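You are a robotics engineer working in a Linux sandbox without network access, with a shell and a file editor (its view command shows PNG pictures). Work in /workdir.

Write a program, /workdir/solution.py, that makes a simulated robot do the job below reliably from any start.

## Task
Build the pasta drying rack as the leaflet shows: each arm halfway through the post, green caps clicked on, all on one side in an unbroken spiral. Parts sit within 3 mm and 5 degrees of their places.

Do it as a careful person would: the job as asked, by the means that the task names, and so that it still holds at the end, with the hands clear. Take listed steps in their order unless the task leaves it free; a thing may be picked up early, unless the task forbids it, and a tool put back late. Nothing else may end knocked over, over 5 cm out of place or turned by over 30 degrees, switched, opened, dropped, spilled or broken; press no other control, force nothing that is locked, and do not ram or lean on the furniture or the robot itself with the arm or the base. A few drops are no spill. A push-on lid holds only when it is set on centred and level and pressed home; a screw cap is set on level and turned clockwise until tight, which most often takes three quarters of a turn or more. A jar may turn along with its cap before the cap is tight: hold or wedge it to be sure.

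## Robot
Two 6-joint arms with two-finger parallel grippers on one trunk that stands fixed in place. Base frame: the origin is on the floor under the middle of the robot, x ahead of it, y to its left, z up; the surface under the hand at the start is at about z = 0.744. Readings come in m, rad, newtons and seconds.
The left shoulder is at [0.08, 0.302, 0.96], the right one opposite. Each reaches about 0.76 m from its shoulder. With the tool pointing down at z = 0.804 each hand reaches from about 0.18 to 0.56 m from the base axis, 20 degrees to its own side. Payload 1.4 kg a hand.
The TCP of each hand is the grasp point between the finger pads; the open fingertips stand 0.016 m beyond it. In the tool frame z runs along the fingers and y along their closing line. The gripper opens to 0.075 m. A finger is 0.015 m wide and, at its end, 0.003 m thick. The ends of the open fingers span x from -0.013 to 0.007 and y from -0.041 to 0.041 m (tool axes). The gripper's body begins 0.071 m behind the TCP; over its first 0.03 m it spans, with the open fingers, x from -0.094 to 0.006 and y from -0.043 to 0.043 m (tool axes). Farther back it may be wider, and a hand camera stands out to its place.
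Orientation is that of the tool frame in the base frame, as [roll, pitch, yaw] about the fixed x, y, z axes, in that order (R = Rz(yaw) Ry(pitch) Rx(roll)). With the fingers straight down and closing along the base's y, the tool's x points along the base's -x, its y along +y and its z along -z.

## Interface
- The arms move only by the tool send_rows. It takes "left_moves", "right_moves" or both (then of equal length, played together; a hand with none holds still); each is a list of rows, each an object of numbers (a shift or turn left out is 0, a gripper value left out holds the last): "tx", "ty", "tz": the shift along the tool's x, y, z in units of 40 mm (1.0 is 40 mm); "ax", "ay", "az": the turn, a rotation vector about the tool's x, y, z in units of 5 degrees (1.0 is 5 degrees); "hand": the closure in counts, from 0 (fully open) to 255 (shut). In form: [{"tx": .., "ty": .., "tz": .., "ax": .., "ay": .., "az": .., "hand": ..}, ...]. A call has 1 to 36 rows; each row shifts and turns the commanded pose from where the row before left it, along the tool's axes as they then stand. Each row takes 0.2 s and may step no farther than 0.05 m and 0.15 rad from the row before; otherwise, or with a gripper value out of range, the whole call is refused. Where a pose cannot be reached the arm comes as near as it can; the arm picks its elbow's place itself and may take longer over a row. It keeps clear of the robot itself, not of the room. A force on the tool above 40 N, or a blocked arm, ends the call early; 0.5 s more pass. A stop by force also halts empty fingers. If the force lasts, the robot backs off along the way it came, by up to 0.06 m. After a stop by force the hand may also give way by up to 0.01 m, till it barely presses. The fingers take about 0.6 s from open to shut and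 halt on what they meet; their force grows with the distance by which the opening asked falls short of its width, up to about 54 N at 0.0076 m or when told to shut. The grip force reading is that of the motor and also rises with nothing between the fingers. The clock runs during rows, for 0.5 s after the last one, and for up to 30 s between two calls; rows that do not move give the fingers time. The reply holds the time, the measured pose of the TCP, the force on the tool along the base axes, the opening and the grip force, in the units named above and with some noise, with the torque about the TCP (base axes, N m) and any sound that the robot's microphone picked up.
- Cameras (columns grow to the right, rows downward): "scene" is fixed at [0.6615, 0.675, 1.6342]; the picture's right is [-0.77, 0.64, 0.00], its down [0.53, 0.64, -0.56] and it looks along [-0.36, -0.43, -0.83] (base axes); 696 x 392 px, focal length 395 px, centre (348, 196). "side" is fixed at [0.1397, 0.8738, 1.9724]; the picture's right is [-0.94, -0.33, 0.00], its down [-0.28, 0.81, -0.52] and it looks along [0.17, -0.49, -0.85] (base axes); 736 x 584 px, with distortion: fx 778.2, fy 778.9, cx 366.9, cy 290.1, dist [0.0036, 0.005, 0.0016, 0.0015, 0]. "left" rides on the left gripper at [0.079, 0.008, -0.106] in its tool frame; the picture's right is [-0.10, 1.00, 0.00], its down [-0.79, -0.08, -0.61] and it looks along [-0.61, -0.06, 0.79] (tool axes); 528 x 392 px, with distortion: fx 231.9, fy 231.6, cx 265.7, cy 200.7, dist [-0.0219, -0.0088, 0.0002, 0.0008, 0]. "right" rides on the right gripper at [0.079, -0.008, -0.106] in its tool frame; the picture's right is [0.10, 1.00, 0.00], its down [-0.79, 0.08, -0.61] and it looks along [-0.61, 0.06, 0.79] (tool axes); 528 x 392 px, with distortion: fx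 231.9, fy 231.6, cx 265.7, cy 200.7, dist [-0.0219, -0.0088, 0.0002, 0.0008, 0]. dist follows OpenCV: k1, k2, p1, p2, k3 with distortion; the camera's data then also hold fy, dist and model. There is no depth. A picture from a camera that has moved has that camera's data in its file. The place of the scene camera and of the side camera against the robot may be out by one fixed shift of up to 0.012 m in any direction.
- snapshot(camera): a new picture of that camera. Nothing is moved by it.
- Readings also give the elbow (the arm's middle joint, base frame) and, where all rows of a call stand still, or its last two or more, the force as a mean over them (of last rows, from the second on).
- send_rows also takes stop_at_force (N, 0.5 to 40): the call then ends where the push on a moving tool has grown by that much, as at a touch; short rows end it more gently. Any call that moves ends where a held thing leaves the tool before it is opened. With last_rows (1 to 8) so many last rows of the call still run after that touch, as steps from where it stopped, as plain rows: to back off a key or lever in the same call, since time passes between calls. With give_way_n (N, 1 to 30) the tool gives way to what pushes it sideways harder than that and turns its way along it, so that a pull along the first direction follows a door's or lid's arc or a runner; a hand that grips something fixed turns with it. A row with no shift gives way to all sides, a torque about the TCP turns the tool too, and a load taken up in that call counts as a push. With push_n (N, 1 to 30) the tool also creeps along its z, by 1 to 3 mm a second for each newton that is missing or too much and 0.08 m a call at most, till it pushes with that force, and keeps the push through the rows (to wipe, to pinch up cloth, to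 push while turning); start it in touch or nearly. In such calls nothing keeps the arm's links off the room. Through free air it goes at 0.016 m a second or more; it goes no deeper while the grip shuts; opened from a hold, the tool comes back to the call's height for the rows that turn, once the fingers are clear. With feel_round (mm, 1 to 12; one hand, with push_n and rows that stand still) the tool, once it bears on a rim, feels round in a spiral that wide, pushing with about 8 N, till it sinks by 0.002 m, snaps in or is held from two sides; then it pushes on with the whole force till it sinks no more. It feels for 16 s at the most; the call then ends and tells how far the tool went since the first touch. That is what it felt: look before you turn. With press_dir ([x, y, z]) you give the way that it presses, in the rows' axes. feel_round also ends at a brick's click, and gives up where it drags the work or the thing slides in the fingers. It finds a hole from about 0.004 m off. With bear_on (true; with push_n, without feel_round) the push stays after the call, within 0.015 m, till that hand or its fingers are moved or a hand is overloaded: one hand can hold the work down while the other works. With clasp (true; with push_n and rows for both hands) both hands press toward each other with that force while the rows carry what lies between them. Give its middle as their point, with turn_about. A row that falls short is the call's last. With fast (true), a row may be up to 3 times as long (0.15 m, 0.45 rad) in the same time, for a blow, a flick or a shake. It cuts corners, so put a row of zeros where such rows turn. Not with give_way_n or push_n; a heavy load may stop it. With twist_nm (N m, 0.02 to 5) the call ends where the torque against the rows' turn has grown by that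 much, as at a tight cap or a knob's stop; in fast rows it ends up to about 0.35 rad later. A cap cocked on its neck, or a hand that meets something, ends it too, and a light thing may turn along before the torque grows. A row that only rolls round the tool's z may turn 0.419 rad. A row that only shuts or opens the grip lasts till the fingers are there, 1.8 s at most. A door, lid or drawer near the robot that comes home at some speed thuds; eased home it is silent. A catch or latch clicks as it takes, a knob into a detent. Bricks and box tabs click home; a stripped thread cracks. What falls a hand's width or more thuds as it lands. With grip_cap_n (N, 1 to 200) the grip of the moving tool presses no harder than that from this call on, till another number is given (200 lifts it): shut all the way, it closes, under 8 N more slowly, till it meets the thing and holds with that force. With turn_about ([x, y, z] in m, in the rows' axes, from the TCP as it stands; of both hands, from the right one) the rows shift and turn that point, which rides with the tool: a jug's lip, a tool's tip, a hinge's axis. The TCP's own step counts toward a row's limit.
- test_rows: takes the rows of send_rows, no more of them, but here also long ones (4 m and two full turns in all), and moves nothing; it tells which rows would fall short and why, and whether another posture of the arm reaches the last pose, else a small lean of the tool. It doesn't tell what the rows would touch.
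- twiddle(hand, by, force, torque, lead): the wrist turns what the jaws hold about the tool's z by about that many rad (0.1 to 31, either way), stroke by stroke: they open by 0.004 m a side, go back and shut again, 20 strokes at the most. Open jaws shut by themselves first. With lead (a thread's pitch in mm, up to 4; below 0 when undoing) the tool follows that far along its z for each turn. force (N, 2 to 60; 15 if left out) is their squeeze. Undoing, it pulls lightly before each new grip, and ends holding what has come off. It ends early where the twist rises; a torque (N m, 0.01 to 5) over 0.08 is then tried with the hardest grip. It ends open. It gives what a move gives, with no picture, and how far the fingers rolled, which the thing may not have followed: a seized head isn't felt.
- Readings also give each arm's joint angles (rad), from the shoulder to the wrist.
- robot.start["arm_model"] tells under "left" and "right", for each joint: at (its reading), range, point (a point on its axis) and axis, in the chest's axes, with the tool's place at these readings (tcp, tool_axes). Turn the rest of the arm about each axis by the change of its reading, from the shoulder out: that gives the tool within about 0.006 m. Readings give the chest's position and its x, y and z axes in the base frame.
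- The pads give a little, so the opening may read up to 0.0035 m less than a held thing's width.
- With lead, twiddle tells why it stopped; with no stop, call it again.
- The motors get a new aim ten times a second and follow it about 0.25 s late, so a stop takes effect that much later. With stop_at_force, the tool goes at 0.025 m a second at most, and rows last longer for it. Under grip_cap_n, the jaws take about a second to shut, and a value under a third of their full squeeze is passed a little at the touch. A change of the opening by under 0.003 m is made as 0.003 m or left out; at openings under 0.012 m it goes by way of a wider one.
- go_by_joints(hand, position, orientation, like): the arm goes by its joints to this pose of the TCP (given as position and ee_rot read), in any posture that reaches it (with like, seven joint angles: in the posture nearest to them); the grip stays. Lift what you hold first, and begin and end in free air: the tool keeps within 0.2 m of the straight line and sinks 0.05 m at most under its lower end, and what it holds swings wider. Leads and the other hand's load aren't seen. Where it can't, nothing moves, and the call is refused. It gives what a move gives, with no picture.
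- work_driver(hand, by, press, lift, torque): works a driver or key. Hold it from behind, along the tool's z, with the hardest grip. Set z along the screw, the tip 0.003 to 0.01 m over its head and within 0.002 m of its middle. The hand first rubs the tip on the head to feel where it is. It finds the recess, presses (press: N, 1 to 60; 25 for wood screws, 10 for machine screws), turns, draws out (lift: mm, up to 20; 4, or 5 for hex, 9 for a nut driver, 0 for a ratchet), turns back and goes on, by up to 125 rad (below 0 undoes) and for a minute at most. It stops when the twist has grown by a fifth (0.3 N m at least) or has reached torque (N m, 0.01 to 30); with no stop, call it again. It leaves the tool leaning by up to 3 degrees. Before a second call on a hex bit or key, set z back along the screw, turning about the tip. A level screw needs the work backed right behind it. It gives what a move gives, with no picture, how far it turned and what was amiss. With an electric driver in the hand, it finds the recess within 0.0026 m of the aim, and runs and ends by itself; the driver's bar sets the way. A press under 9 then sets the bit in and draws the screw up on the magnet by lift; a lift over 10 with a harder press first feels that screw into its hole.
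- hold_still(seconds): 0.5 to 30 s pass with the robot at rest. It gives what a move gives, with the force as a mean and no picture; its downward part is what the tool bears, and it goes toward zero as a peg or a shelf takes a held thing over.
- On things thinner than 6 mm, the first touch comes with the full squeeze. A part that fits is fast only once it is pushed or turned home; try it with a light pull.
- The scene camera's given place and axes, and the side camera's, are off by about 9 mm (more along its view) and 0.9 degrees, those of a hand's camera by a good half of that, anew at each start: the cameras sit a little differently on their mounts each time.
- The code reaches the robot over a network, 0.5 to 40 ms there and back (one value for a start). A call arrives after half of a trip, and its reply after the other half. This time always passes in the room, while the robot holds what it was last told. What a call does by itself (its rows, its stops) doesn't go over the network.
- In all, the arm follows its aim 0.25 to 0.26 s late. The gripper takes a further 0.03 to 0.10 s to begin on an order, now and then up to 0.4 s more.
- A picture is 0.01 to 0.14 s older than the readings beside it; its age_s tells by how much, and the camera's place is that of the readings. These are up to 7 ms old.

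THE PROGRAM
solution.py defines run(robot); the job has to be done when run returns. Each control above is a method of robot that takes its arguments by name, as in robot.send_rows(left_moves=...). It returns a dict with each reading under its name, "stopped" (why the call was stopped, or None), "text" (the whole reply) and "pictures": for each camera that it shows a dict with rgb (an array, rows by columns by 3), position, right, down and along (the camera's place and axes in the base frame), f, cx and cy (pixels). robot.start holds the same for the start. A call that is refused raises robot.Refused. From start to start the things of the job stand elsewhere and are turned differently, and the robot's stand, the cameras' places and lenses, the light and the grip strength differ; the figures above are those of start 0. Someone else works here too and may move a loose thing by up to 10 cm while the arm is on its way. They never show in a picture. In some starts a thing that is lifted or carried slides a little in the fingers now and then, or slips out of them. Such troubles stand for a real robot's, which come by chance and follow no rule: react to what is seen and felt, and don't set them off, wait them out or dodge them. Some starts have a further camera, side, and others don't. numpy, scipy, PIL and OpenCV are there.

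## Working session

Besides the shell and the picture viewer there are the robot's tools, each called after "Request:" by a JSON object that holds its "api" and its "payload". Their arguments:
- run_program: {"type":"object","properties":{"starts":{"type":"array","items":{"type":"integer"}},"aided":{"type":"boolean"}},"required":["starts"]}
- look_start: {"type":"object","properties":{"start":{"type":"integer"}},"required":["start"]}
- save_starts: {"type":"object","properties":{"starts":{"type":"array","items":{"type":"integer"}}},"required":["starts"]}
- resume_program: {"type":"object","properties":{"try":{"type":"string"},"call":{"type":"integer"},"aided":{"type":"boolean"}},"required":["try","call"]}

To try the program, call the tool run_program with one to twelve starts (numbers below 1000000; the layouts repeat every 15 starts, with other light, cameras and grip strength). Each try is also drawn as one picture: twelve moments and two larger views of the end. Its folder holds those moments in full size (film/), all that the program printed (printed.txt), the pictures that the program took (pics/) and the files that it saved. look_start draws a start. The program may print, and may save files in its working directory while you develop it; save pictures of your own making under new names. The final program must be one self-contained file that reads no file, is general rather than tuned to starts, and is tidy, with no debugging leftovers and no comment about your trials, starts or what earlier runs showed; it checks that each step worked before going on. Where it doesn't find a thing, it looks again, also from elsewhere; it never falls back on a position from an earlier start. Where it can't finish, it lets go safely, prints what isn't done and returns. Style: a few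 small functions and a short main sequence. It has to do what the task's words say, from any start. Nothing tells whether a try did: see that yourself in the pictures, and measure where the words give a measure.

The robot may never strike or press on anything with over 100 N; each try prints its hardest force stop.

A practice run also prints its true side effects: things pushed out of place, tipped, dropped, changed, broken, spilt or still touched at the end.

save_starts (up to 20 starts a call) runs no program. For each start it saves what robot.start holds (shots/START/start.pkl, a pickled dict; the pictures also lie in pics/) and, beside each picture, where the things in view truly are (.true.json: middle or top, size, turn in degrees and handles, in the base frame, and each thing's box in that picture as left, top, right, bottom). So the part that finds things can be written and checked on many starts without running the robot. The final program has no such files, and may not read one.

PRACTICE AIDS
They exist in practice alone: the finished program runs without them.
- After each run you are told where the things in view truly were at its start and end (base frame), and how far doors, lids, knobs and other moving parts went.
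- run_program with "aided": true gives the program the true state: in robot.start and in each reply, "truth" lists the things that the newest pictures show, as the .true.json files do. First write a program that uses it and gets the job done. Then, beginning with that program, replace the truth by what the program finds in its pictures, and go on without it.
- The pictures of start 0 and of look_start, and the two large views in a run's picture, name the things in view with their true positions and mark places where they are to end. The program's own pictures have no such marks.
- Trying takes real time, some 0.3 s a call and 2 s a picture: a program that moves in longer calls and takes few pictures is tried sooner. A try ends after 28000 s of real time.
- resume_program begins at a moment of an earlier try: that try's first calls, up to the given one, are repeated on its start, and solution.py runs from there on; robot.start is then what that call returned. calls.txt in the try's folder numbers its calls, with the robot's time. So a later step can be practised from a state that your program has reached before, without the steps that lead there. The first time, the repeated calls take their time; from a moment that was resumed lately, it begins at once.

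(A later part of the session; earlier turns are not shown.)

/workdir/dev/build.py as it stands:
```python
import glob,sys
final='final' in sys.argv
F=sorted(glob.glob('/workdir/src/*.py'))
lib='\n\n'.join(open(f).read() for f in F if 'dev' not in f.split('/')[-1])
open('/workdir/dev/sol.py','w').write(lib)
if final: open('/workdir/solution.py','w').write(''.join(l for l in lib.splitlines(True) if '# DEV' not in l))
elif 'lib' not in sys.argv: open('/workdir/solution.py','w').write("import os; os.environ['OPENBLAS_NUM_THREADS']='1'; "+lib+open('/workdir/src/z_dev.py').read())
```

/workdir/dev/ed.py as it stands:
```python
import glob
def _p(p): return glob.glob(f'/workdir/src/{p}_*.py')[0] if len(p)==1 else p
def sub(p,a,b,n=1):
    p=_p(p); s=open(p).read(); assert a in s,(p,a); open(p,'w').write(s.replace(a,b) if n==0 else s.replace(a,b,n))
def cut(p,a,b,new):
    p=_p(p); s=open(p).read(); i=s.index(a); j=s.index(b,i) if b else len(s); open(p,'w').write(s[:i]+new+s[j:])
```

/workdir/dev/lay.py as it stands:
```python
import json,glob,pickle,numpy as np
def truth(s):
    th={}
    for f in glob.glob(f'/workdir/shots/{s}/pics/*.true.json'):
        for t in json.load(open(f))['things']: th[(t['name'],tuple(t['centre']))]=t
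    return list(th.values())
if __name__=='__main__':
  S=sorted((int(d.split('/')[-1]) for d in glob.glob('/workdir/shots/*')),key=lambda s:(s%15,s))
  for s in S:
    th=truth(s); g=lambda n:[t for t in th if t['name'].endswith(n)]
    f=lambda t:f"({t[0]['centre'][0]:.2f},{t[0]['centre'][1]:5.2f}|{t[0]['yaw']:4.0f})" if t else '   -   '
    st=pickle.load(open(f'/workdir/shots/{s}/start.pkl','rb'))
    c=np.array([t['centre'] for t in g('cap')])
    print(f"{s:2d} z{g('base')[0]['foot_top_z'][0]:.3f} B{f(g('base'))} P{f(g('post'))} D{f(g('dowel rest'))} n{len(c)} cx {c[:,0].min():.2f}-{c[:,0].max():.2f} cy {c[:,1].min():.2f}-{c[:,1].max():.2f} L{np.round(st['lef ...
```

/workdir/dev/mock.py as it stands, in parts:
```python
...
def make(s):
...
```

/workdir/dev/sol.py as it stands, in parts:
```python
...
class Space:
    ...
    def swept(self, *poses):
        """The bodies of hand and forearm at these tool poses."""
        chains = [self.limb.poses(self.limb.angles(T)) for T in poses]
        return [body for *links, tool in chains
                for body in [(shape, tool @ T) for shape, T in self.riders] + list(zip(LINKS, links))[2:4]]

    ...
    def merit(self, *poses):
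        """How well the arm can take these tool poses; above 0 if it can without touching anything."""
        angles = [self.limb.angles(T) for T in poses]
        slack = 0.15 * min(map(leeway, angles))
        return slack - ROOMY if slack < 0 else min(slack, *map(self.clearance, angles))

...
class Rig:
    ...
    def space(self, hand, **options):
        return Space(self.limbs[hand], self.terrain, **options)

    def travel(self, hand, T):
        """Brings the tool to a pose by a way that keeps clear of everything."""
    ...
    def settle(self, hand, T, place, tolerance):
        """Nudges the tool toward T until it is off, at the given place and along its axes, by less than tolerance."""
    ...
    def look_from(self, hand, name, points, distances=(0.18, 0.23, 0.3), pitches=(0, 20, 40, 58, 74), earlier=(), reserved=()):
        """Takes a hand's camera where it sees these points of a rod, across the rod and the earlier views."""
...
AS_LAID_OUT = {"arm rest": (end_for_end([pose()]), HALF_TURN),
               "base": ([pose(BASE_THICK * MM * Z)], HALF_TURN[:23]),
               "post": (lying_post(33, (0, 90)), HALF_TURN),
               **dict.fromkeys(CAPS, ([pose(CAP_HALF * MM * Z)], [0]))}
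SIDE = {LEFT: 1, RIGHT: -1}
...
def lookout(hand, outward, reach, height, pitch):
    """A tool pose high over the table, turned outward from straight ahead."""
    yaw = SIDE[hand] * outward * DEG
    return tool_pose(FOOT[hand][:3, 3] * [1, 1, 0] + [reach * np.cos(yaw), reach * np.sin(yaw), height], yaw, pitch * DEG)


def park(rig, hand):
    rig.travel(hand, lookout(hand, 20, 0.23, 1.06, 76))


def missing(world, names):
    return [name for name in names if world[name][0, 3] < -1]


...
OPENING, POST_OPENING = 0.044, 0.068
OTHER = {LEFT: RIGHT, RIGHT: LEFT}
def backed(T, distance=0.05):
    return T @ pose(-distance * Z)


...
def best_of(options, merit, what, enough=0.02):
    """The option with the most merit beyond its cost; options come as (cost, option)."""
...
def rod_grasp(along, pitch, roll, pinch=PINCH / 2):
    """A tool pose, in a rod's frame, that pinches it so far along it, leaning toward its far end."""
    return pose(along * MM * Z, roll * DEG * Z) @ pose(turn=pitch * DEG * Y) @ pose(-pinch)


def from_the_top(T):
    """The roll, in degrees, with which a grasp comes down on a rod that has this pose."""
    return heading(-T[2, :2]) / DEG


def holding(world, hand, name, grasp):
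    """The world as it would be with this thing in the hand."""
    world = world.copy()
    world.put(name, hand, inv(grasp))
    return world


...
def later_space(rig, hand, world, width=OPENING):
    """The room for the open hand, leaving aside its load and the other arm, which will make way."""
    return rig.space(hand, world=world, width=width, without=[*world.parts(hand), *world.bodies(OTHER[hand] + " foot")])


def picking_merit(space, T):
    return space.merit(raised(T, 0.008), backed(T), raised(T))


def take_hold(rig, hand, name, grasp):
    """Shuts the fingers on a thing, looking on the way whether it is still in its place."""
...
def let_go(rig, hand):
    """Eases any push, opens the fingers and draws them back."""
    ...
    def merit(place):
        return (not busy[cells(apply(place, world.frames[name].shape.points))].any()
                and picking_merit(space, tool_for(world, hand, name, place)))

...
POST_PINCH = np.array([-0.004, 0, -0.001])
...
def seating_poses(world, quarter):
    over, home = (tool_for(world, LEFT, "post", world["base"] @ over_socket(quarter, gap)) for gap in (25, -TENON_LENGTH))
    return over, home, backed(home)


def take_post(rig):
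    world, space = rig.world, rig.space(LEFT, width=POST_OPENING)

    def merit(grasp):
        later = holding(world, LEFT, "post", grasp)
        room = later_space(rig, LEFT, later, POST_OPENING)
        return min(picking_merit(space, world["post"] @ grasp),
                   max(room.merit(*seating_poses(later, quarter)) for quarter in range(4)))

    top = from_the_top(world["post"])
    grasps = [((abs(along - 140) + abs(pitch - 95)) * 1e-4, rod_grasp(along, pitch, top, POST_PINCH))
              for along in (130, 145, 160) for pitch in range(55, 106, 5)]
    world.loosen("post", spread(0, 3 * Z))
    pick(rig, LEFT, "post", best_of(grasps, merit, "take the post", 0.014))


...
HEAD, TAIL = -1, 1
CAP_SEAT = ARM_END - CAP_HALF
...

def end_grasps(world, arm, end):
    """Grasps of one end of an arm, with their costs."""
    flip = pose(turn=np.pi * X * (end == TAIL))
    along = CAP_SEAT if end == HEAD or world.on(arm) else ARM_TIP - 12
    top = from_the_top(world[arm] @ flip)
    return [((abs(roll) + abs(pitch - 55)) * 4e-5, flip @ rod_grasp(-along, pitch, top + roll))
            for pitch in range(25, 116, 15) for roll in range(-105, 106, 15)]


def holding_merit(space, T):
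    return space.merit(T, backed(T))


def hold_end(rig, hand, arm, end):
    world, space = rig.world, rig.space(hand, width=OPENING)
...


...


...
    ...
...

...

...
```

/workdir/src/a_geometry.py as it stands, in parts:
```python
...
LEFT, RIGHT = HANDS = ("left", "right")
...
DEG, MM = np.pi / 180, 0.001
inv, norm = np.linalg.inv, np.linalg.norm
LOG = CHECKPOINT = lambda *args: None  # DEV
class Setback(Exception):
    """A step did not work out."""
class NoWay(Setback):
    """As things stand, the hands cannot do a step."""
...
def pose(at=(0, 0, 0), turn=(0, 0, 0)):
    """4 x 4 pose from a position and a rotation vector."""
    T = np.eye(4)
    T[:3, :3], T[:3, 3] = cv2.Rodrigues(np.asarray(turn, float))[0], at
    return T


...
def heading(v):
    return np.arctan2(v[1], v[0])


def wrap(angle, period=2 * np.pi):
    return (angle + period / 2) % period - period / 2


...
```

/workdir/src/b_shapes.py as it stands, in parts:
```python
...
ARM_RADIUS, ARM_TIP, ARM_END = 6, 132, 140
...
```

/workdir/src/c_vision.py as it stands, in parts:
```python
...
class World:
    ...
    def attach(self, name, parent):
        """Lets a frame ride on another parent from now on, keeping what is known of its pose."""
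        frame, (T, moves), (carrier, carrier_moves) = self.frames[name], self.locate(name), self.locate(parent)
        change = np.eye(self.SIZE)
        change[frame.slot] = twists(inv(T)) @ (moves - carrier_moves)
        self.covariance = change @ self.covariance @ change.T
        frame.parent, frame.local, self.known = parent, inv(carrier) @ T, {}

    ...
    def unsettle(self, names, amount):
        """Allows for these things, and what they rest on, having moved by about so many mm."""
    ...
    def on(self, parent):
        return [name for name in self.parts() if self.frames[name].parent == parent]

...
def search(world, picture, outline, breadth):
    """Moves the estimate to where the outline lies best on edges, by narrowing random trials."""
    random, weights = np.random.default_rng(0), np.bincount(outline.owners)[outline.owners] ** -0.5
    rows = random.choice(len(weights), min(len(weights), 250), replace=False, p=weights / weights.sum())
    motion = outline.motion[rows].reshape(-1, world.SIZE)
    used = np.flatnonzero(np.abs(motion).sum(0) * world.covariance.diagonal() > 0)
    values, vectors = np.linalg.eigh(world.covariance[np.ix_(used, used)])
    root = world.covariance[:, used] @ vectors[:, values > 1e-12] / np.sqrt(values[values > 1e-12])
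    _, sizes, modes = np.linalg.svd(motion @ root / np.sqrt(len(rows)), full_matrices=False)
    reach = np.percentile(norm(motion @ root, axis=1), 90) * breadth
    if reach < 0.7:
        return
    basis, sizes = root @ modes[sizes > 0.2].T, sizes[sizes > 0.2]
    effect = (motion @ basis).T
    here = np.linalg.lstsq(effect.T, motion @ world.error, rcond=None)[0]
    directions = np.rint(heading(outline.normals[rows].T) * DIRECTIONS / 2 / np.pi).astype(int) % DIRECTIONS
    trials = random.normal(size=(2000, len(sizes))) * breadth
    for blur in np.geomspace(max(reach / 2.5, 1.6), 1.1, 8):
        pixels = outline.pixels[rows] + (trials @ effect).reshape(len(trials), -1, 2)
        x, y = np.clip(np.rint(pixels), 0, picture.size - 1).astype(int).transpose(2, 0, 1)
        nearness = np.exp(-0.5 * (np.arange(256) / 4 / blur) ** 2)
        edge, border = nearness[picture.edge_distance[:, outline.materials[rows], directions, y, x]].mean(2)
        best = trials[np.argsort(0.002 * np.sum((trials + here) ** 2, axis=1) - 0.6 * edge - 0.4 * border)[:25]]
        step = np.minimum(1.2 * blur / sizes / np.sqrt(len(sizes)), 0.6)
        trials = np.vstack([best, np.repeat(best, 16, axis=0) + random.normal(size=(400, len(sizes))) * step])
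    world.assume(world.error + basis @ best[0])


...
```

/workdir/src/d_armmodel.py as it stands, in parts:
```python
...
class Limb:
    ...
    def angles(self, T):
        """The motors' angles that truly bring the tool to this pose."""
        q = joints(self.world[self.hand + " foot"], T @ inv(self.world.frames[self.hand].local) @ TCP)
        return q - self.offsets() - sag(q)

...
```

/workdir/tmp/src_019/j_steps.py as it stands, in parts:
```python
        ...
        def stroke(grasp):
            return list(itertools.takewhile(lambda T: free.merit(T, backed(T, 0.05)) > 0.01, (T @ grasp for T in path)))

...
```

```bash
    grasp = best_of(end_grasps(world, arm, end), lambda grasp: holding_merit(space, world[arm] @ grasp),
                    "hold " + arm, 0.011)
    take_hold(rig, hand, arm, grasp)


def off_centre(world, arm):
    """How far an arm has gone beyond the middle of its hole."""
    return offset(world["post"] @ world.frames[arm].seat[1], world[arm])[2]


def centre_and_let_go(rig, hand, arm, camera):
    """Slides the arm that a hand has hold of to the middle of its hole, and leaves it there."""
    world = rig.world
    world.attach(arm, hand)
    for attempt in range(6):
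        rig.check(camera, [arm, "post"])
        LOG('  centre', round(off_centre(world, arm) / MM, 1))  # DEV
        if abs(off_centre(world, arm)) < (0.7 + 0.1 * attempt) * MM:
            break
        rig.settle(hand, pose(-off_centre(world, arm) * world[arm][:3, 2]) @ world[hand], world[arm], (4, 4, 0.5))
    let_go(rig, hand)


def plan_stroke(rig, turn):
    """The arm, and each hand's grasp of it, by which the rack can be turned farthest; and how far that is."""
    world, count = rig.world, int(abs(turn) / (10 * DEG)) + 1
    stages = [move_rack(world.copy(), 0, turn * i / count) for i in range(count + 1)]
    spaces = {hand: [later_space(rig, hand, stage) for stage in stages] for hand in HANDS}

    def share(hand, arm, grasp):
        merits = (holding_merit(space, stage[arm] @ grasp) for space, stage in zip(spaces[hand], stages))
        return (len(list(itertools.takewhile(lambda merit: merit > 0.01, merits))) - 1) / count

    def askew(arm, end):
        return abs(wrap(heading(end * world[arm][:3, 2]) + np.clip(turn / 2, -0.7, 0.7) - np.pi / 2))

    for arm, end in sorted(itertools.product(world.on("post"), (HEAD, TAIL)), key=lambda lever: askew(*lever))[:4]:
        room = 70 * DEG - np.sign(turn) * wrap(heading(end * world[arm][:3, 2]) - np.pi / 2)
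        most = min(1, room / abs(turn), 1 if abs(turn) < 90 * DEG else 0.55)
        with contextlib.suppress(NoWay):
            grasps = {hand: best_of(end_grasps(world, arm, end * SIDE[hand]), functools.partial(share, hand, arm),
                                    "turn the rack", most) for hand in HANDS}
            return arm, grasps, turn * min(most, *(share(hand, arm, grasps[hand]) for hand in HANDS))
    raise NoWay("no way to turn the rack")


def swing(rig, turn, force):
    """Both hands, on the ends of an arm, go round the post and push along their way; gives how far they got."""
    world, paths, pushes = rig.world, {}, {}
    before = np.array([apply(world[hand], PINCH / 2) for hand in HANDS])
    post, rows = world["post"][:3, 3], int(abs(turn) / (3.5 * DEG)) + 2
    for hand, pinch in zip(HANDS, before):
        path = rig.limbs[hand].line([pose(post, turn * (i + 1) / rows * Z) @ pose(-post) @ world[hand] for i in range(rows)])
        paths[hand] = [piece[-1] for piece in np.split(path, rows)]
        pushes[hand] = pinch, force * np.cross(Z, unit((pinch - post) * (X + Y)))
    rig.follow(paths, pushes)
    after = np.array([apply(world[hand], PINCH / 2) for hand in HANDS])
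    turned = wrap(heading(after[0] - after[1]) - heading(before[0] - before[1]))
    move_rack(world, np.mean(after - before, axis=0), turned)
    LOG('  swing', round(turn / DEG, 1), round(turned / DEG, 1), np.mean(after - before, axis=0) / MM)  # DEV
    return turned


def turn_rack(rig, k, direction):
    """Turns the rack, with a hand on each end of an arm, until hole k points this way."""
    world = rig.world
    for _ in range(5):
        turn = wrap(direction - hole_heading(world["post"], k))
        LOG('turn', round(turn / DEG))  # DEV
        if abs(turn) < 6 * DEG:
            return
        arm, grasps, stroke = plan_stroke(rig, turn)
        park(rig, RIGHT)
        for hand in HANDS:
            take_hold(rig, hand, arm, grasps[hand])
        slack = 3 * DEG * np.sign(stroke)
        left = stroke + slack
        for force in TURNING_FORCE * np.array([1, 1.3, 1.6]):
            if left / slack > 1:
                left -= swing(rig, left, force * np.sign(stroke))
        swing(rig, -slack, 0)
        for hand, moved in zip(HANDS, (5, 1)):
            rig.check(hand, [arm, "post"], moved)
        let_go(rig, LEFT)
        centre_and_let_go(rig, RIGHT, arm, RIGHT)
        park(rig, LEFT)
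        park(rig, RIGHT)
    raise Setback("the rack did not turn")


def facing(rig, k, window, directions, plan):
    """Makes a plan for work at hole k; the rack is turned first if the hole points badly or there is none."""
    if not window[0] < hole_heading(rig.world["post"], k) / DEG < window[1]:
        turn_rack(rig, k, directions[0] * DEG)
    for direction in directions[1:]:
        with contextlib.suppress(NoWay):
            return plan()
        turn_rack(rig, k, direction * DEG)
    return plan()


# ---------------------------------------------------------------- threading arms

TIP = pose(ARM_TIP * MM * Z)
THROUGH = ARM_TIP + POST_RADIUS
PLAY_IN_HOLE = spread((0.4, 0.4, 100), (1, 1, 1000))
ROLLS = sorted(range(-105, 106, 15), key=abs)


def in_hole(k, depth, roll):
    return hole(k) @ pose((depth - THROUGH) * MM * Z, roll * DEG * Z)


def upright_roll(world, arm):
    """The roll in its hole with which the hand that holds an arm is right above it."""
    return -heading((inv(world[arm]) @ world[RIGHT])[:3, 2]) / DEG


def threading_poses(world, arm, k, roll):
    poses = [tool_for(world, RIGHT, arm, world["post"] @ in_hole(k, depth, roll)) for depth in (-25, 70, THROUGH)]
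    return poses + [backed(poses[-1])]


def plan_arm(rig, k):
    """The loose arm, and the grasp, that suit hole k best."""
    world, space = rig.world, rig.space(RIGHT, width=OPENING, without=rig.world.bodies("left foot"))
    room = later_space(rig, RIGHT, world)

    @functools.cache
    def threading_merit(along, pitch):
        later = holding(world, RIGHT, loose[0], rod_grasp(along, pitch, 0))
        return max(room.merit(*threading_poses(later, loose[0], k, roll)) for roll in ROLLS)

    def grasp(arm, along, pitch):
        return rod_grasp(along, pitch, from_the_top(world[arm]))

    def merit(option):
        return min(2 * picking_merit(space, world[option[0]] @ grasp(*option)), threading_merit(*option[1:]))

    loose = sorted(set(ARMS) - set(rig.threaded.values()), key=lambda arm: norm(world[arm][:2, 3] - rig.spot))
    options = [(abs(pitch - 65) * 1e-4 + (along + CAP_SEAT) * 2e-4 + 0.001 * i, (arm, along, pitch))
               for i, arm in enumerate(loose) for along in (-CAP_SEAT, -62) for pitch in range(40, 101, 5)]
    option = best_of(options, merit, "take an arm", 0.016)
    return option[0], grasp(*option)


def thread_arm(rig, k):
    world, arm, room = rig.world, rig.held(RIGHT), later_space(rig, RIGHT, rig.world)
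    roll = best_of([(abs(roll) * 5e-5, upright_roll(world, arm) + roll) for roll in ROLLS],
                   lambda roll: room.merit(*threading_poses(world, arm, k, roll)), "thread " + arm, 0.03)

    def tool(depth):
        return tool_for(world, RIGHT, arm, world["post"] @ in_hole(k, depth, roll))

    park(rig, LEFT)
    rig.travel(RIGHT, tool(-25))
    rig.check(RIGHT, [arm], 3)
    eyes, way = [], rig.space(RIGHT).swept(*threading_poses(world, arm, k, roll))
    for depth in (-12, -8):
        eyes = [rig.look_from(LEFT, arm, [TIP[:3, 3], 0.8 * TIP[:3, 3]], earlier=eyes, reserved=way)]
        rig.check(LEFT, ["post", arm], 0.2)
        rig.glide(RIGHT, tool(depth))
    feel_in(rig, RIGHT, LEFT, "post", in_hole(k, 0.5, roll) @ TIP, TIP, depth=11, force=0.5)
    for depth in (25, 50, 85, 120, THROUGH):
        rig.glide(RIGHT, tool(depth), speed=0.05, push=TOUCHING)
        rig.check(LEFT, ["post", arm], 2)
        miss = offset(world["post"] @ in_hole(k, depth, roll), world[arm])
        LOG('  thread', depth, miss / spread(1, 1))  # DEV
        if norm(miss[:3]) > 0.012:
            raise Setback(arm + " is stuck on its way through the post")
    world.seat(arm, "post", in_hole(k, THROUGH, roll), PLAY_IN_HOLE)
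    rig.threaded[k] = arm
    centre_and_let_go(rig, RIGHT, arm, LEFT)


def mount_arm(rig, k):
    if k not in rig.threaded:
        if not rig.held(RIGHT):
            window = (30, 115) if rig.threaded else (-180, 180)
            pick(rig, RIGHT, *facing(rig, k, window, (47 + 30 * (k % 3), 70), lambda: plan_arm(rig, k)))
        gather_caps(rig)
        thread_arm(rig, k)
    park(rig, LEFT)
E
cat > src/l_caps.py <<'E'
# ---------------------------------------------------------------- caps

MOUTH = pose(-CAP_HALF * MM * Z, np.pi * X)
CAP_DEPTH = ARM_TIP + CAP_HALF - CAP_SEAT
PLAY_ON_ARM = spread((0.1, 0.1, 0.3), (0.3, 0.3, 1000))
CAP_PLACE = np.array([0.52, 0.36])


def on_tip(depth, roll):
    return pose((ARM_TIP + CAP_HALF - depth) * MM * Z, roll * DEG * Z)


def capping_poses(arm_pose, grasp, roll):
    near, home = (arm_pose @ on_tip(depth, roll) @ grasp for depth in (-30, CAP_DEPTH))
    return near, home, backed(home)


def cap_grasps(world, cap):
    """Grasps of a cap that stands on the table, with their costs."""
    at = world[cap][:3, 3]
    yaw = heading(at - FOOT[LEFT][:3, 3])
    return [(abs(pitch - 70) * 1e-4 + abs(aside) * 4e-5,
             inv(world[cap]) @ tool_pose(at + 0.001 * Z, yaw + aside * DEG, pitch * DEG) @ pose(-PINCH))
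            for pitch in (110, 95, 80, 70, 60, 50, 44, 38) for aside in (0, -25, 25, -50, 50, -75, 75)]


def loose_caps(world):
    return [cap for cap in CAPS if cap in world.on("table")]


def plan_cap(rig, arm):
    """The loose cap, and the grasp, that suit an arm best."""
    world, space = rig.world, later_space(rig, LEFT, rig.world)

    def merit(option):
        cap, grasp = option
        now = 2 * picking_merit(space, world[cap] @ grasp)
        return now > 0 and min(now, max(space.merit(*capping_poses(world[arm], grasp, roll)) for roll in range(0, 360, 15)) + 0.004)

    options = [(cost, (cap, grasp)) for cap in loose_caps(world) for cost, grasp in cap_grasps(world, cap)]
    return best_of(options, merit, "take a cap", 0.015)


def squeeze(rig, arm, force):
    """Both hands push toward each other along an arm."""
    tip, along = (rig.world[arm] @ TIP)[:3, 3], rig.world[arm][:3, 2]
    rig.follow({hand: [limb.wanted] * 3 for hand, limb in rig.limbs.items()},
               {hand: (tip, -SIDE[hand] * force * along) for hand in HANDS})


def press_cap(rig, arm):
    """Presses the cap in the left hand onto an arm, which the right hand holds against it, until it clicks."""
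    world, cap, room = rig.world, rig.held(LEFT), later_space(rig, LEFT, rig.world)
    grasp = inv(world[cap]) @ world[LEFT]
    rolls = [(-0.002 * leeway(rig.limbs[LEFT].angles(capping_poses(world[arm], grasp, roll)[1])), roll) for roll in range(0, 360, 10)]
    roll = best_of(rolls, lambda roll: room.merit(*capping_poses(world[arm], grasp, roll)), "put on " + cap, 0.015)

    def tool(depth):
        return tool_for(world, LEFT, cap, world[arm] @ on_tip(depth, roll))

    rig.travel(LEFT, tool(-30))
    hold_end(rig, RIGHT, arm, HEAD)
    world.attach(arm, RIGHT)
    world.loosen(arm, spread(0.7, (0.4, 0.4, 0)))
    rig.check(LEFT, [cap], 3)
    rig.check(RIGHT, [arm], 0.3)
    rig.glide(LEFT, tool(-12))
    CHECKPOINT(rig, f'cap{arm[-1]}_lined')  # DEV
    rig.clicked = False
    feel_in(rig, LEFT, LEFT, arm, on_tip(0, roll) @ MOUTH, MOUTH, depth=10, force=0.5)
    rig.glide(LEFT, tool(CAP_DEPTH), push=TOUCHING)
    for force in range(6, 43, 6):
        if not rig.clicked:
            squeeze(rig, arm, force)
            LOG('  squeeze', force, offset(world[arm], world[cap])[:3] / MM, rig.reply['left_ft_force'], rig.reply['right_ft_force'])  # DEV
    squeeze(rig, arm, 0)
    if not rig.clicked:
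        raise Setback(cap + " did not click on")
    world.put(cap, arm, on_tip(CAP_DEPTH, 0))
    world.seat(cap, arm, on_tip(CAP_DEPTH, 0), PLAY_ON_ARM)
    let_go(rig, LEFT)
    world.unsettle([arm], 2)
    centre_and_let_go(rig, RIGHT, arm, RIGHT)
    rig.check(LEFT, [cap, arm])


def mount_cap(rig, k):
    arm = rig.threaded[k]
    if not rig.world.on(arm):
        if not rig.held(LEFT):
            pick(rig, LEFT, *facing(rig, k, (70, 125), (107 if k % 3 else 87, 100), lambda: plan_cap(rig, arm)))
        press_cap(rig, arm)


def gather_caps(rig):
    """Moves the caps that are in the rack's way."""
    world = rig.world
    for cap in world.on(LEFT) + loose_caps(world):
        if cap in loose_caps(world) and racks_ground(rig)[cells(world[cap][:3, 3])]:
            space = rig.space(LEFT, width=OPENING)
            with contextlib.suppress(NoWay):
                pick(rig, LEFT, cap, best_of(cap_grasps(world, cap), lambda grasp: 2 * picking_merit(space, world[cap] @ grasp),
                                             "move " + cap, 0.015))
        if rig.held(LEFT):
            put_down(rig, LEFT, pose(CAP_HALF * MM * Z), CAP_PLACE)
E
cat > src/m_main.py <<'E'
# ---------------------------------------------------------------- the job

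def look_around(rig):
    survey(rig, AS_LAID_OUT, least_views=6)
    post = inv(rig.world["table"]) @ rig.world["post"]
    rig.world.put("post rest", "table", pose(apply(post, 0.132 * Z) * [1, 1, 0], heading(post[:3, 2]) * Z))
    park(rig, RIGHT)
    rig.spot = work_spot(rig)


def mount_arms(rig, tier):
    for k in sorted(tier, key=lambda k: abs(wrap(hole_heading(rig.world["post"], k) - HANDY_HEADING))):
        LOG('ARM', k, round(hole_heading(rig.world["post"], k) / DEG))  # DEV
        persist(rig, mount_arm, k)


def true_up(rig):
    """Looks the rack over from both sides and slides back any arm that is off centre."""
    world = rig.world
    for _ in range(3):
        for hand, moved in zip(HANDS, (2, 0.1)):
            rig.look_from(hand, "post", [0.19 * Z], distances=(0.3, 0.34), pitches=(40, 50))
            rig.check(hand, ARMS, moved)
            park(rig, hand)
        LOG('off', np.array([off_centre(world, arm) for arm in ARMS]) / MM)  # DEV
        astray = [arm for arm in ARMS if abs(off_centre(world, arm)) > 1.5 * MM]
        if not astray:
            return
        for arm in astray:
            for hand, end in sorted(itertools.product(HANDS, (HEAD, TAIL)),
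                                    key=lambda way: norm(apply(world[arm], way[1] * 0.13 * Z) - FOOT[way[0]][:3, 3])):
                with contextlib.suppress(NoWay):
                    hold_end(rig, hand, arm, end)
                    centre_and_let_go(rig, hand, arm, hand)
                    park(rig, hand)
                    break
    raise Setback("not all arms are halfway through")


def recover(rig):
    """Frees the hands from whatever they were at, keeping loose parts in them, and looks where things are."""
    for hand, limb in rig.limbs.items():
        name = rig.held(hand)
        if name and limb.width < EMPTY and not rig.world.frames[name].seat:
            rig.world.put(name, "table", NOWHERE)
        if limb.shut and (not rig.held(hand) or rig.world.frames[name].seat):
            let_go(rig, hand)
        elif limb.refuge is not None:
            rig.glide(hand, limb.refuge, push=TOUCHING)
    survey(rig, {name: stances for name, stances in AS_LAID_OUT.items() if rig.world.frames[name].parent == "table" and rig.world.parts(name)})


def persist(rig, step, *args):
    """Does a step; after a setback it looks round and tries again."""
    for attempt in range(TRIES):
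        try:
            if attempt:
                recover(rig)
            return step(rig, *args)
        except Setback as setback:
            LOG('SETBACK', setback, __import__('traceback').format_exc().count('') and [f.name for f in __import__('traceback').extract_tb(setback.__traceback__)][1:])  # DEV
            reason = setback
    raise reason


TRIES = 2
STEPS = [(look_around,), (gather_caps,), (mount_post,), (slide_rack,), (mount_arms, (0, 1, 2)), *((mount_cap, k) for k in (2, 1, 0)),
         (mount_arms, (3, 4, 5)), *((mount_cap, k) for k in (5, 4, 3)), (true_up,)]


def run(robot):
    rig = Rig(robot)
    for step, *args in STEPS:
        step(rig, *args)
E
python3 - <<'E'
import sys; sys.path.insert(0,'/workdir/dev')
from ed import *
sub('g',"        self.reply = reply\n","        self.reply = reply\n        self.clicked |= \"snap\" in reply[\"text\"] or \"click\" in reply[\"text\"]\n")
sub('g',"self.threaded, self.spot = {}, {}, {}, None","self.threaded, self.spot, self.clicked = {}, {}, {}, None, False")
sub('/workdir/dev/harness.py',"            step(rig,*args)\n","            step(rig,*args) if step is mount_arms else persist(rig,step,*args)\n")
cut('/workdir/dev/mock.py',"def see(",None,'''def check(rig,camera,names,moved=1):
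    rig.robot.t+=.5; w=rig.world; o=Outline(w,Picture(camera,rig.robot.start['pictures'][camera]),names); w.covariance*=.3
    bad=[n for i,n in enumerate(names) if (o.owners==i).sum()<6]
    if bad: raise Setback(f'unseen {bad} by {camera}')
grip0=Rig.grip
def grip(rig,hand,width):
    grip0(rig,hand,width or (.038 if rig.limbs[hand].width>.06 else .02)); rig.limbs[hand].shut=width==0; return rig.limbs[hand].width
def feel(rig,hand,camera,target,entry,tip,depth,force):
    w=rig.world; rig.check(camera,[rig.held(hand),target]); rig.glide(hand,tool_for(w,hand,rig.held(hand),w[target]@entry@pose(.008*Z)@inv(tip)))
def patch():
    Rig.check=check; Rig.grip=grip; sol.feel_in=feel; Limb.strain=lambda *a:0; Rig.picture=lambda *a:0; sol.TRIES=1
    sol.survey=lambda rig,*a,**k:[park(rig,h) for h in HANDS]
if __name__=='__main__':
  patch(); fit0=sol.fit
  for s in eval(sys.argv[1]):
    sol.fit=fit0; sol.LOG=lambda *a:0; t=time.time(); rig=make(s); L=[]; sol.fit=lambda *a,**k:0
    sol.LOG=lambda *a:L.append(a) if a[0].strip() not in('settle','find','centre','thread','swing','squeeze','post miss','slide') else 0
    try:
        for i,(step,*args) in enumerate(sol.STEPS): L.append(('STEP',i,round(rig.robot.t),round(time.time()-t))); step(rig,*args)
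        res='OK'
    except Setback as e: res=f'step {i} {e} @'+'>'.join(f.name for f in traceback.extract_tb(e.__traceback__)[1:] if f.name not in('persist','best_of','<lambda>'))
    if len(sys.argv)>2: print(' '.join(('\\n' if a[0]=='STEP' else '')+' '.join(map(str,a)) for a in L))
    print(s,res,'t',round(rig.robot.t),'n',rig.robot.n,'cpu',round(time.time()-t),*[np.hstack(a[1:]).astype(int) for a in L if a[0]=='spot'],[a[1] for a in L if a[0]=='turn' and abs(a[1])>5],'moved',sum('put down' in str(a) for a in L),'low',[(a[1],a[2][0]) for a in L if 'best' in a[0] and a[2][0]<7],flush=True)
''')
sub('/workdir/dev/mock.py',"s.reply('click' if 'push_n' in kw else '')","s.reply('snap' if len(kw)==2 else '')")
E
python3 dev/build.py && cd dev && python3 mock.py "[30]" v
```

```text
STEP 0 0 0 spot [440.   5.] 14 225 
STEP 1 4 0   best move cap 5 (15, 0)   best put down cap 5 (7, 1) 
STEP 2 24 2   best take the post (14, 0)   best seat the post (25, 4) 
STEP 3 61 5   best hold the post (14, 8) 
STEP 4 75 5 ARM 0 87   best take an arm (16, 4)   best thread arm 0 (20, 4) ARM 1 117 turn -40   best turn the rack (1000, 2)   best turn the rack (1000, 0) SETBACK unseen ['post'] by left ['mount_arm', 'facing', 'turn_rack', 'check']
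30 step 4 unseen ['post'] by left @mount_arms>mount_arm>facing>turn_rack>check t 156 n 76 cpu 11 [440   5  14 225] [-40] moved 1 low []bash: git: command not found
```

```bash
cd /workdir && python3 - <<'E'
import sys; sys.path.insert(0,'/workdir/dev')
from ed import *
cut('k',"def centre_and_let_go","def plan_stroke",'''def centre_and_let_go(rig, hand, arm, moved):
    """Slides the arm that a hand has hold of to the middle of its hole, while the other hand watches."""
    world, watcher = rig.world, OTHER[hand]
    rig.look_from(watcher, arm, [-0.1 * Z, 0.13 * Z, -0.03 * Z], distances=(0.25, 0.3), pitches=(20, 35, 50),
                  reserved=rig.space(hand).swept(backed(world[hand])))
    rig.check(watcher, [arm, "post"], moved)
    world.attach(arm, hand)
    for attempt in range(6):
        LOG('  centre', round(off_centre(world, arm) / MM, 1))  # DEV
        if abs(off_centre(world, arm)) < (0.7 + 0.1 * attempt) * MM:
            break
        rig.settle(hand, pose(-off_centre(world, arm) * world[arm][:3, 2]) @ world[hand], world[arm], (4, 4, 0.5))
        rig.check(watcher, [arm, "post"])
    let_go(rig, hand)
    rig.check(watcher, [arm, "post"])
    LOG('  centre end', round(off_centre(world, arm) / MM, 1))  # DEV


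''')
cut('k',"        for hand, moved in zip(HANDS, (5, 1)):","    raise Setback(\"the rack did not","""        let_go(rig, LEFT)
        centre_and_let_go(rig, RIGHT, arm, moved=5)
        park(rig, LEFT)
""")
sub('k',"    centre_and_let_go(rig, RIGHT, arm, LEFT)\n","    let_go(rig, RIGHT)\n    rig.check(LEFT, [\"post\", arm])\n")
cut('l',"    world.unsettle([arm], 2)\n","def mount_cap","""    centre_and_let_go(rig, RIGHT, arm, moved=3)
    rig.check(LEFT, [cap])


""")
sub('m',"centre_and_let_go(rig, hand, arm, hand)\n                    park(rig, hand)","centre_and_let_go(rig, hand, arm, moved=1)\n                    park(rig, *HANDS)")
sub('h',"""def park(rig, hand):
    rig.travel(hand, lookout(hand, 20, 0.23, 1.06, 76))""","""def park(rig, *hands):
    for hand in hands:
        rig.travel(hand, lookout(hand, 20, 0.23, 1.06, 76))""")
sub('h',"    for hand in HANDS:\n        park(rig, hand)\n","    park(rig, *HANDS)\n")
sub('/workdir/dev/mock.py',"'centre',","'centre','centre end',")
E
python3 dev/build.py && cd dev && cat > all.sh <<'E'
#!/bin/bash
cd /workdir/dev; export OPENBLAS_NUM_THREADS=1
timeout 570 python3 mock.py "${1:-[0,30,1,31,2,32,3,18,4,19,5,35,80,6,21]}" > ../tmp/o1 2>&1 &
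timeout 570 python3 mock.py "${2:-[81,7,8,9,10,25,40,11,12,13,28,118,14,29]}" > ../tmp/o2 2>&1; wait; cat ../tmp/o1 ../tmp/o2 | cut -c1-260
E
chmod +x all.sh; ./all.sh
```

```text
0 OK t 860 n 418 cpu 45 [440 125  13 225] [-41, 40, -130, -102, -46, -18, 40] moved 1 low []
30 step 11 unseen ['arm 2'] by left @mount_cap>facing>turn_rack>take_hold>check t 714 n 344 cpu 33 [440   5  14 225] [-40, 40, -130, -84, 37] moved 1 low []
1 step 7 unseen ['arm 0'] by left @mount_cap>facing>turn_rack>take_hold>check t 266 n 129 cpu 18 [485 -44  14 248] [47] moved 0 low []
31 step 7 unseen ['arm 0'] by left @mount_cap>facing>turn_rack>take_hold>check t 296 n 149 cpu 18 [520  10  21 195] [47] moved 1 low []
2 step 11 unseen ['arm 4'] by left @mount_cap>facing>turn_rack>take_hold>check t 789 n 386 cpu 38 [515  30  15 195] [-59, 40, -130, -93, -42, 38] moved 3 low []
32 OK t 825 n 396 cpu 39 [470  -9  17 242] [31, 40, -130, -83, 37] moved 3 low []
3 step 4 unseen ['arm 2'] by left @mount_arms>mount_arm>thread_arm>check t 146 n 70 cpu 18 [480   0  39 270] [] moved 0 low []
18 step 4 no way to take an arm @mount_arms>mount_arm>facing>plan_arm t 55 n 31 cpu 10 [520  15  39 204] [] moved 0 low []
4 step 11 unseen ['arm 4'] by left @mount_cap>facing>turn_rack>take_hold>check t 763 n 375 cpu 38 [495  70   4 220] [-61, 40, -130, -93, -41, 37] moved 2 low []
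19 step 11 unseen ['arm 4'] by left @mount_cap>facing>turn_rack>take_hold>check t 848 n 410 cpu 42 [450  75   4 230] [-61, 40, 8, -130, -102, -46, -9, 40] moved 2 low []
5 step 2 no way to take the post @mount_post>take_post t 3 n 4 cpu 7 [520  10  44 235] [] moved 0 low []
35 step 6 unseen ['arm 0'] by left @mount_cap>facing>turn_rack>take_hold>check t 246 n 117 cpu 21 [505  40  44 265] [47] moved 0 low []
80 step 4 no way to turn the rack @mount_arms>mount_arm>facing>turn_rack>plan_stroke t 55 n 31 cpu 10 [515  -9  19 180] [-20] moved 0 low []
6 step 7 unseen ['arm 1'] by left @mount_cap>facing>turn_rack>take_hold>check t 370 n 179 cpu 26 [475  50  34 240] [-66, 40] moved 2 low []
21 step 7 unseen ['arm 1'] by left @mount_cap>facing>turn_rack>take_hold>check t 332 n 167 cpu 18 [520  15  14 210] [24, 40] moved 1 low []
81 step 2 no way to take the post @mount_post>take_post t 25 n 15 cpu 7 [515  30  38 138] [] moved 1 low []
7 step 7 unseen ['arm 1'] by left @mount_cap>facing>turn_rack>take_hold>check t 343 n 168 cpu 21 [490 -34  14 180] [-50, 40] moved 1 low []
8 step 8 unseen ['arm 1'] by left @mount_arms>mount_arm>facing>turn_rack>take_hold>check t 440 n 218 cpu 27 [515  30  37 280] [23, 40, -130] moved 2 low []
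9 step 11 unseen ['arm 4'] by left @mount_cap>facing>turn_rack>take_hold>check t 751 n 366 cpu 35 [520   5  34 255] [23, 40, -130, -83, 37] moved 3 low []
10 step 7 unseen ['arm 1'] by left @mount_cap>facing>turn_rack>take_hold>check t 376 n 180 cpu 27 [495 -14  15 270] [-57, 40] moved 3 low []
25 step 7 unseen ['arm 1'] by left @mount_cap>facing>turn_rack>take_hold>check t 400 n 201 cpu 27 [515  -9  41 191] [33, 40] moved 4 low [('take the post', 6), ('seat the post', 6)]
Traceback (most recent call last):
  File "/workdir/dev/mock.py", line 49, in <module>
    sol.fit=fit0; sol.LOG=lambda *a:0; t=time.time(); rig=make(s); L=[]; sol.fit=lambda *a,**k:0
                                                          ~~~~^^^
  File "/workdir/dev/mock.py", line 27, in make
    for c in ["scene","side","left","right"]*2: study(rig,Picture(c,st['pictures'][c],rig.casts[c]),AS_LAID_OUT)
                                                ~~~~~^^^^^^^^^^^^^^^^^^^^^^^^^^^^^^^^^^^^^^^^^^^^^^^^^^^^^^^^^^^
  File "/workdir/dev/sol.py", line 1151, in study
    shares = fit(world, picture, world.parts())
  File "/workdir/dev/sol.py", line 570, in fit
    search(trial, picture, outline, breadth)
    ~~~~~~^^^^^^^^^^^^^^^^^^^^^^^^^^^^^^^^^^
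  File "/workdir/dev/sol.py", line 518, in search
    _, sizes, modes = np.linalg.svd(motion @ root / np.sqrt(len(rows)), full_matrices=False)
                      ~~~~~~~~~~~~~^^^^^^^^^^^^^^^^^^^^^^^^^^^^^^^^^^^^^^^^^^^^^^^^^^^^^^^^^
numpy.linalg.LinAlgError: SVD did not converge
```

```bash
cd /workdir/dev && cat > t17.py <<'E'
from mock import *
np.set_printoptions(precision=3,suppress=True,linewidth=200)
for s in (5,81,25,18,80):
    rig=make(s); w=rig.world; print(s,'missing',missing(w,AS_LAID_OUT),w['post'][:3,3],w['post'][:3,2],w['base'][:3,3],w['arm rest'][:3,3],from_the_top(w['post']))
    if s in(5,81,25):
        park(rig,*HANDS); sp=rig.space(LEFT,width=POST_OPENING)
        for p in (55,70,85,95,105):
            g=rod_grasp(130,p,from_the_top(w['post']),POST_PINCH); l=holding(w,LEFT,'post',g); r=later_space(rig,LEFT,l,POST_OPENING)
            print('  ',p,round(picking_merit(sp,w['post']@g)/MM),[round(r.merit(*seating_poses(l,q))/MM) for q in range(4)],[np.round(rig.limbs[LEFT].angles(seating_poses(l,q)[1])[4]/DEG) for q in range(4)])
svd=np.linalg.svd
def s2(a,**k):
    try: return svd(a,**k)
    except Exception as e: print('svd',a.shape,np.isfinite(a).all(),abs(a).max()); raise SystemExit
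np.linalg.svd=s2; make(40)
E
python3 t17.py | sed 's/np.float64//g'
```

```text
5 missing [] [0.333 0.234 0.777] [ 0.998 -0.056  0.   ] [ 0.57 -0.    0.78] [ 0.549 -0.355  0.744] -90.0
   55 -3 [-137, -137, -249, -248] [(-42.0), (45.0), (29.0), (-28.0)]
   70 -2 [-102, -102, -278, -277] [(-52.0), (55.0), (33.0), (-33.0)]
   85 -1 [10, 10, -309, -309] [(-57.0), (60.0), (36.0), (-35.0)]
   95 1 [29, 29, -240, -240] [(-56.0), (60.0), (36.0), (-36.0)]
   105 -50 [40, 40, -217, -216] [(-53.0), (56.0), (35.0), (-35.0)]
81 missing [] [0.454 0.248 0.77 ] [0.994 0.109 0.   ] [0.617 0.101 0.773] [ 0.626 -0.257  0.737] -90.0
   55 15 [-119, -148, -240, -260] [(-55.0), (27.0), (36.0), (-20.0)]
   70 15 [-122, -107, -272, -287] [(-69.0), (33.0), (43.0), (-23.0)]
   85 -67 [-59, 6, -310, -315] [(-79.0), (36.0), (47.0), (-24.0)]
   95 -67 [11, 33, -234, -237] [(-79.0), (35.0), (47.0), (-24.0)]
   105 -67 [32, 40, -204, -217] [(-72.0), (33.0), (46.0), (-24.0)]
25 missing [] [0.451 0.186 0.778] [0.967 0.254 0.   ] [ 0.595 -0.073  0.781] [ 0.518 -0.362  0.745] -90.0
   55 15 [-82, -100, -238, -251] [(-50.0), (34.0), (35.0), (-23.0)]
   70 15 [-61, -65, -270, -280] [(-62.0), (41.0), (41.0), (-26.0)]
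   85 -67 [14, 14, -306, -310] [(-69.0), (44.0), (45.0), (-27.0)]
   95 -67 [35, 35, -238, -240] [(-69.0), (44.0), (45.0), (-28.0)]
   105 -67 [-47, 40, -210, -218] [(-64.0), (42.0), (44.0), (-27.0)]
18 missing [] [0.388 0.298 0.774] [ 0.968 -0.25   0.   ] [0.591 0.037 0.777] [ 0.505 -0.291  0.741] -90.0
80 missing [] [0.38  0.184 0.78 ] [ 0.998 -0.059  0.   ] [ 0.617 -0.05   0.783] [ 0.589 -0.404  0.747] -90.0
svd (500, 74) True 0.027567935685897823
```

```bash
cd /workdir && python3 - <<'E'
import sys; sys.path.insert(0,'/workdir/dev')
from ed import *
sub('c',"""    _, sizes, modes = np.linalg.svd(motion @ root / np.sqrt(len(rows)), full_matrices=False)
""","""    values, modes = np.linalg.eigh((motion @ root).T @ (motion @ root) / len(rows))
""")
sub('c',"basis, sizes = root @ modes[sizes > 0.2].T, sizes[sizes > 0.2]","basis, sizes = root @ modes[:, values > 0.04], np.sqrt(values[values > 0.04])")
sub('c',"    if reach < 0.7:\n","    if reach < 0.7 or values.max() <= 0.04:\n")
sub('j',"for along in (130, 145, 160) for","for along in (100, 115, 130, 145, 160) for")
cut('k',"def end_grasps","def off_centre",'''def end_grasps(world, arm, end):
    """Grasps of one end of an arm, with their costs."""
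    flip = pose(turn=np.pi * X * (end == TAIL))
    along = CAP_SEAT if end == HEAD or world.on(arm) else ARM_TIP - 12
    top = from_the_top(world[arm] @ flip)
    return [((abs(roll) + 2 * abs(pitch - 55)) * 3e-5, flip @ rod_grasp(-along, pitch, top + roll))
            for pitch in range(25, 101, 15) for roll in range(-105, 106, 15)]


def holding_merit(space, T):
    return space.merit(T, backed(T))


def hold_end(rig, hand, arm, end, grasp=None):
    world, space = rig.world, rig.space(hand, width=OPENING)
    if grasp is None:
        grasp = best_of(end_grasps(world, arm, end), lambda grasp: holding_merit(space, world[arm] @ grasp),
                        "hold " + arm, 0.011)
    name = world.on(arm)[0] if end == TAIL and world.on(arm) else arm
    take_hold(rig, hand, name, inv(world[name]) @ world[arm] @ grasp)


''')
cut('k',"    def askew(","def swing",'''    def start(arm, end):
        return np.sign(turn) * wrap(heading(end * world[arm][:3, 2]) - np.pi / 2)

    strokes, ideal = [], -min(abs(turn) / 2, 40 * DEG)
    for arm, end in sorted(itertools.product(world.on("post"), (HEAD, TAIL)), key=lambda lever: abs(start(*lever) - ideal))[:3]:
        most = min(1, (65 * DEG - start(arm, end)) / abs(turn))
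        with contextlib.suppress(NoWay):
            grasps = {hand: best_of(end_grasps(world, arm, end * SIDE[hand]), functools.partial(share, hand, arm),
                                    "turn the rack", most) for hand in HANDS}
            strokes.append((turn * min(most, *(share(hand, arm, grasps[hand]) for hand in HANDS)), arm, end, grasps))
            if strokes[-1][0] == turn:
                break
    if not strokes:
        raise NoWay("no way to turn the rack")
    return max(strokes, key=lambda stroke: abs(stroke[0]))


''')
sub('k','''"""The arm, and each hand's grasp of it, by which the rack can be turned farthest; and how far that is."""','''"""The most of a turn that can be done at once: its angle, the arm, the left hand's end and both grasps."""''')
sub('k',"arm, grasps, stroke = plan_stroke","stroke, arm, end, grasps = plan_stroke")
sub('k',"take_hold(rig, hand, arm, grasps[hand])","hold_end(rig, hand, arm, end * SIDE[hand], grasps[hand])")
E
python3 dev/build.py && cd dev && python3 mock.py "[18,80,3]" v; ./all.sh | sed 's/mount_//g;s/ low \[\]//'
```

```text
STEP 0 0 0 spot [520.  15.] 39 204 
STEP 1 3 0 
STEP 2 3 0   best take the post (14, 1)   best seat the post (30, 1) 
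STEP 3 39 2   best hold the post (13, 8) 
STEP 4 55 2 ARM 1 68 turn 2 SETBACK no way to take an arm ['mount_arm', 'facing', '<lambda>', 'plan_arm', 'best_of']
18 step 4 no way to take an arm @mount_arms>mount_arm>facing>plan_arm t 55 n 31 cpu 5 [520  15  39 204] [] moved 0 low []

STEP 0 0 0 spot [515. -10.] 19 180 
STEP 1 3 0 
STEP 2 3 0   best take the post (14, 2)   best seat the post (24, 1) 
STEP 3 38 2   best hold the post (13, 8) 
STEP 4 55 3 ARM 2 90 turn -20 SETBACK no way to turn the rack ['mount_arm', 'facing', 'turn_rack', 'plan_stroke']
80 step 4 no way to turn the rack @mount_arms>mount_arm>facing>turn_rack>plan_stroke t 55 n 31 cpu 4 [515  -9  19 180] [-20] moved 0 low []

STEP 0 0 0 spot [480.   0.] 39 270 
STEP 1 4 0 
STEP 2 4 0   best take the post (14, 0)   best seat the post (30, 1) 
STEP 3 41 4 
STEP 4 41 4 ARM 1 68   best take an arm (16, 2)   best thread arm 0 (30, 3) ARM 2 98   best take an arm (16, 2)   best thread arm 1 (20, 2) ARM 0 38   best take an arm (16, 2)   best thread arm 2 (22, 2) SETBACK unseen ['arm 2'] by left ['mount_arm', 'thread_arm', 'check']
3 step 4 unseen ['arm 2'] by left @mount_arms>mount_arm>thread_arm>check t 146 n 70 cpu 13 [480   0  39 270] [] moved 0 low []
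0 OK t 860 n 418 cpu 36 [440 125  13 225] [-41, 40, -130, -102, -46, -18, 40] moved 1
30 step 11 unseen ['arm 2'] by left @cap>facing>turn_rack>take_hold>check t 714 n 344 cpu 34 [440   5  14 225] [-40, 40, -130, -84, 37] moved 1
1 step 7 unseen ['arm 0'] by left @cap>facing>turn_rack>take_hold>check t 266 n 129 cpu 14 [485 -44  14 248] [47] moved 0
31 step 7 unseen ['arm 0'] by left @cap>facing>turn_rack>take_hold>check t 296 n 149 cpu 13 [520  10  21 195] [47] moved 1
2 step 11 unseen ['arm 4'] by left @cap>facing>turn_rack>take_hold>check t 789 n 386 cpu 30 [515  30  15 195] [-59, 40, -130, -93, -42, 38] moved 3
32 OK t 825 n 396 cpu 36 [470  -9  17 242] [31, 40, -130, -83, 37] moved 3
3 step 4 unseen ['arm 2'] by left @arms>arm>thread_arm>check t 146 n 70 cpu 12 [480   0  39 270] [] moved 0
18 step 4 no way to take an arm @arms>arm>facing>plan_arm t 55 n 31 cpu 6 [520  15  39 204] [] moved 0
4 step 11 unseen ['arm 4'] by left @cap>facing>turn_rack>take_hold>check t 763 n 375 cpu 32 [495  70   4 220] [-61, 40, -130, -93, -41, 37] moved 2
19 step 11 unseen ['arm 4'] by left @cap>facing>turn_rack>take_hold>check t 848 n 410 cpu 37 [450  75   4 230] [-61, 40, 8, -130, -102, -46, -9, 40] moved 2
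5 step 2 no way to take the post @post>take_post t 3 n 4 cpu 1 [520  10  44 235] [] moved 0
35 step 6 unseen ['arm 0'] by left @cap>facing>turn_rack>take_hold>check t 246 n 117 cpu 14 [505  40  44 265] [47] moved 0
80 step 4 no way to turn the rack @arms>arm>facing>turn_rack>plan_stroke t 55 n 31 cpu 4 [515  -9  19 180] [-20] moved 0
6 step 7 unseen ['arm 1'] by left @cap>facing>turn_rack>take_hold>check t 370 n 179 cpu 21 [475  50  34 240] [-66, 40] moved 2
21 step 7 unseen ['arm 1'] by left @cap>facing>turn_rack>take_hold>check t 332 n 167 cpu 13 [520  15  14 210] [24, 40] moved 1
81 step 2 no way to take the post @post>take_post t 25 n 15 cpu 2 [515  30  38 138] [] moved 1
7 step 7 unseen ['arm 1'] by left @cap>facing>turn_rack>take_hold>check t 343 n 168 cpu 14 [490 -34  14 180] [-50, 40] moved 1
8 step 8 unseen ['arm 1'] by left @arms>arm>facing>turn_rack>take_hold>check t 440 n 218 cpu 19 [515  30  37 280] [23, 40, -130] moved 2
9 step 11 unseen ['arm 4'] by left @cap>facing>turn_rack>take_hold>check t 751 n 366 cpu 30 [520   5  34 255] [23, 40, -130, -83, 37] moved 3
10 step 7 unseen ['arm 1'] by left @cap>facing>turn_rack>take_hold>check t 376 n 180 cpu 22 [495 -14  15 270] [-57, 40] moved 3
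25 step 7 unseen ['arm 1'] by left @cap>facing>turn_rack>take_hold>check t 400 n 201 cpu 20 [515  -9  41 191] [33, 40] moved 4 low [('take the post', 6), ('seat the post', 6)]
Traceback (most recent call last):
  File "/workdir/dev/mock.py", line 49, in <module>
    sol.fit=fit0; sol.LOG=lambda *a:0; t=time.time(); rig=make(s); L=[]; sol.fit=lambda *a,**k:0
                                                          ~~~~^^^
  File "/workdir/dev/mock.py", line 27, in make
    for c in ["scene","side","left","right"]*2: study(rig,Picture(c,st['pictures'][c],rig.casts[c]),AS_LAID_OUT)
                                                ~~~~~^^^^^^^^^^^^^^^^^^^^^^^^^^^^^^^^^^^^^^^^^^^^^^^^^^^^^^^^^^^
  File "/workdir/dev/sol.py", line 1151, in study
    shares = fit(world, picture, world.parts())
  File "/workdir/dev/sol.py", line 570, in fit
    search(trial, picture, outline, breadth)
    ~~~~~~^^^^^^^^^^^^^^^^^^^^^^^^^^^^^^^^^^
  File "/workdir/dev/sol.py", line 518, in search
    _, sizes, modes = np.linalg.svd(motion @ root / np.sqrt(len(rows)), full_matrices=False)
                      ~~~~~~~~~~~~~^^^^^^^^^^^^^^^^^^^^^^^^^^^^^^^^^^^^^^^^^^^^^^^^^^^^^^^^^
numpy.linalg.LinAlgError: SVD did not converge  File "<stdin>", line 50
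    sub('k','''"""The arm, and each hand's grasp of it, by which the rack can be turned farthest; and how far that is."""','''"""The most of a turn that can be done at once: its angle, the arm, the left hand's end and both grasps."""''')
                                                                                                                                                                                                                                         ^
SyntaxError: unterminated triple-quoted string literal (detected at line 52)
```

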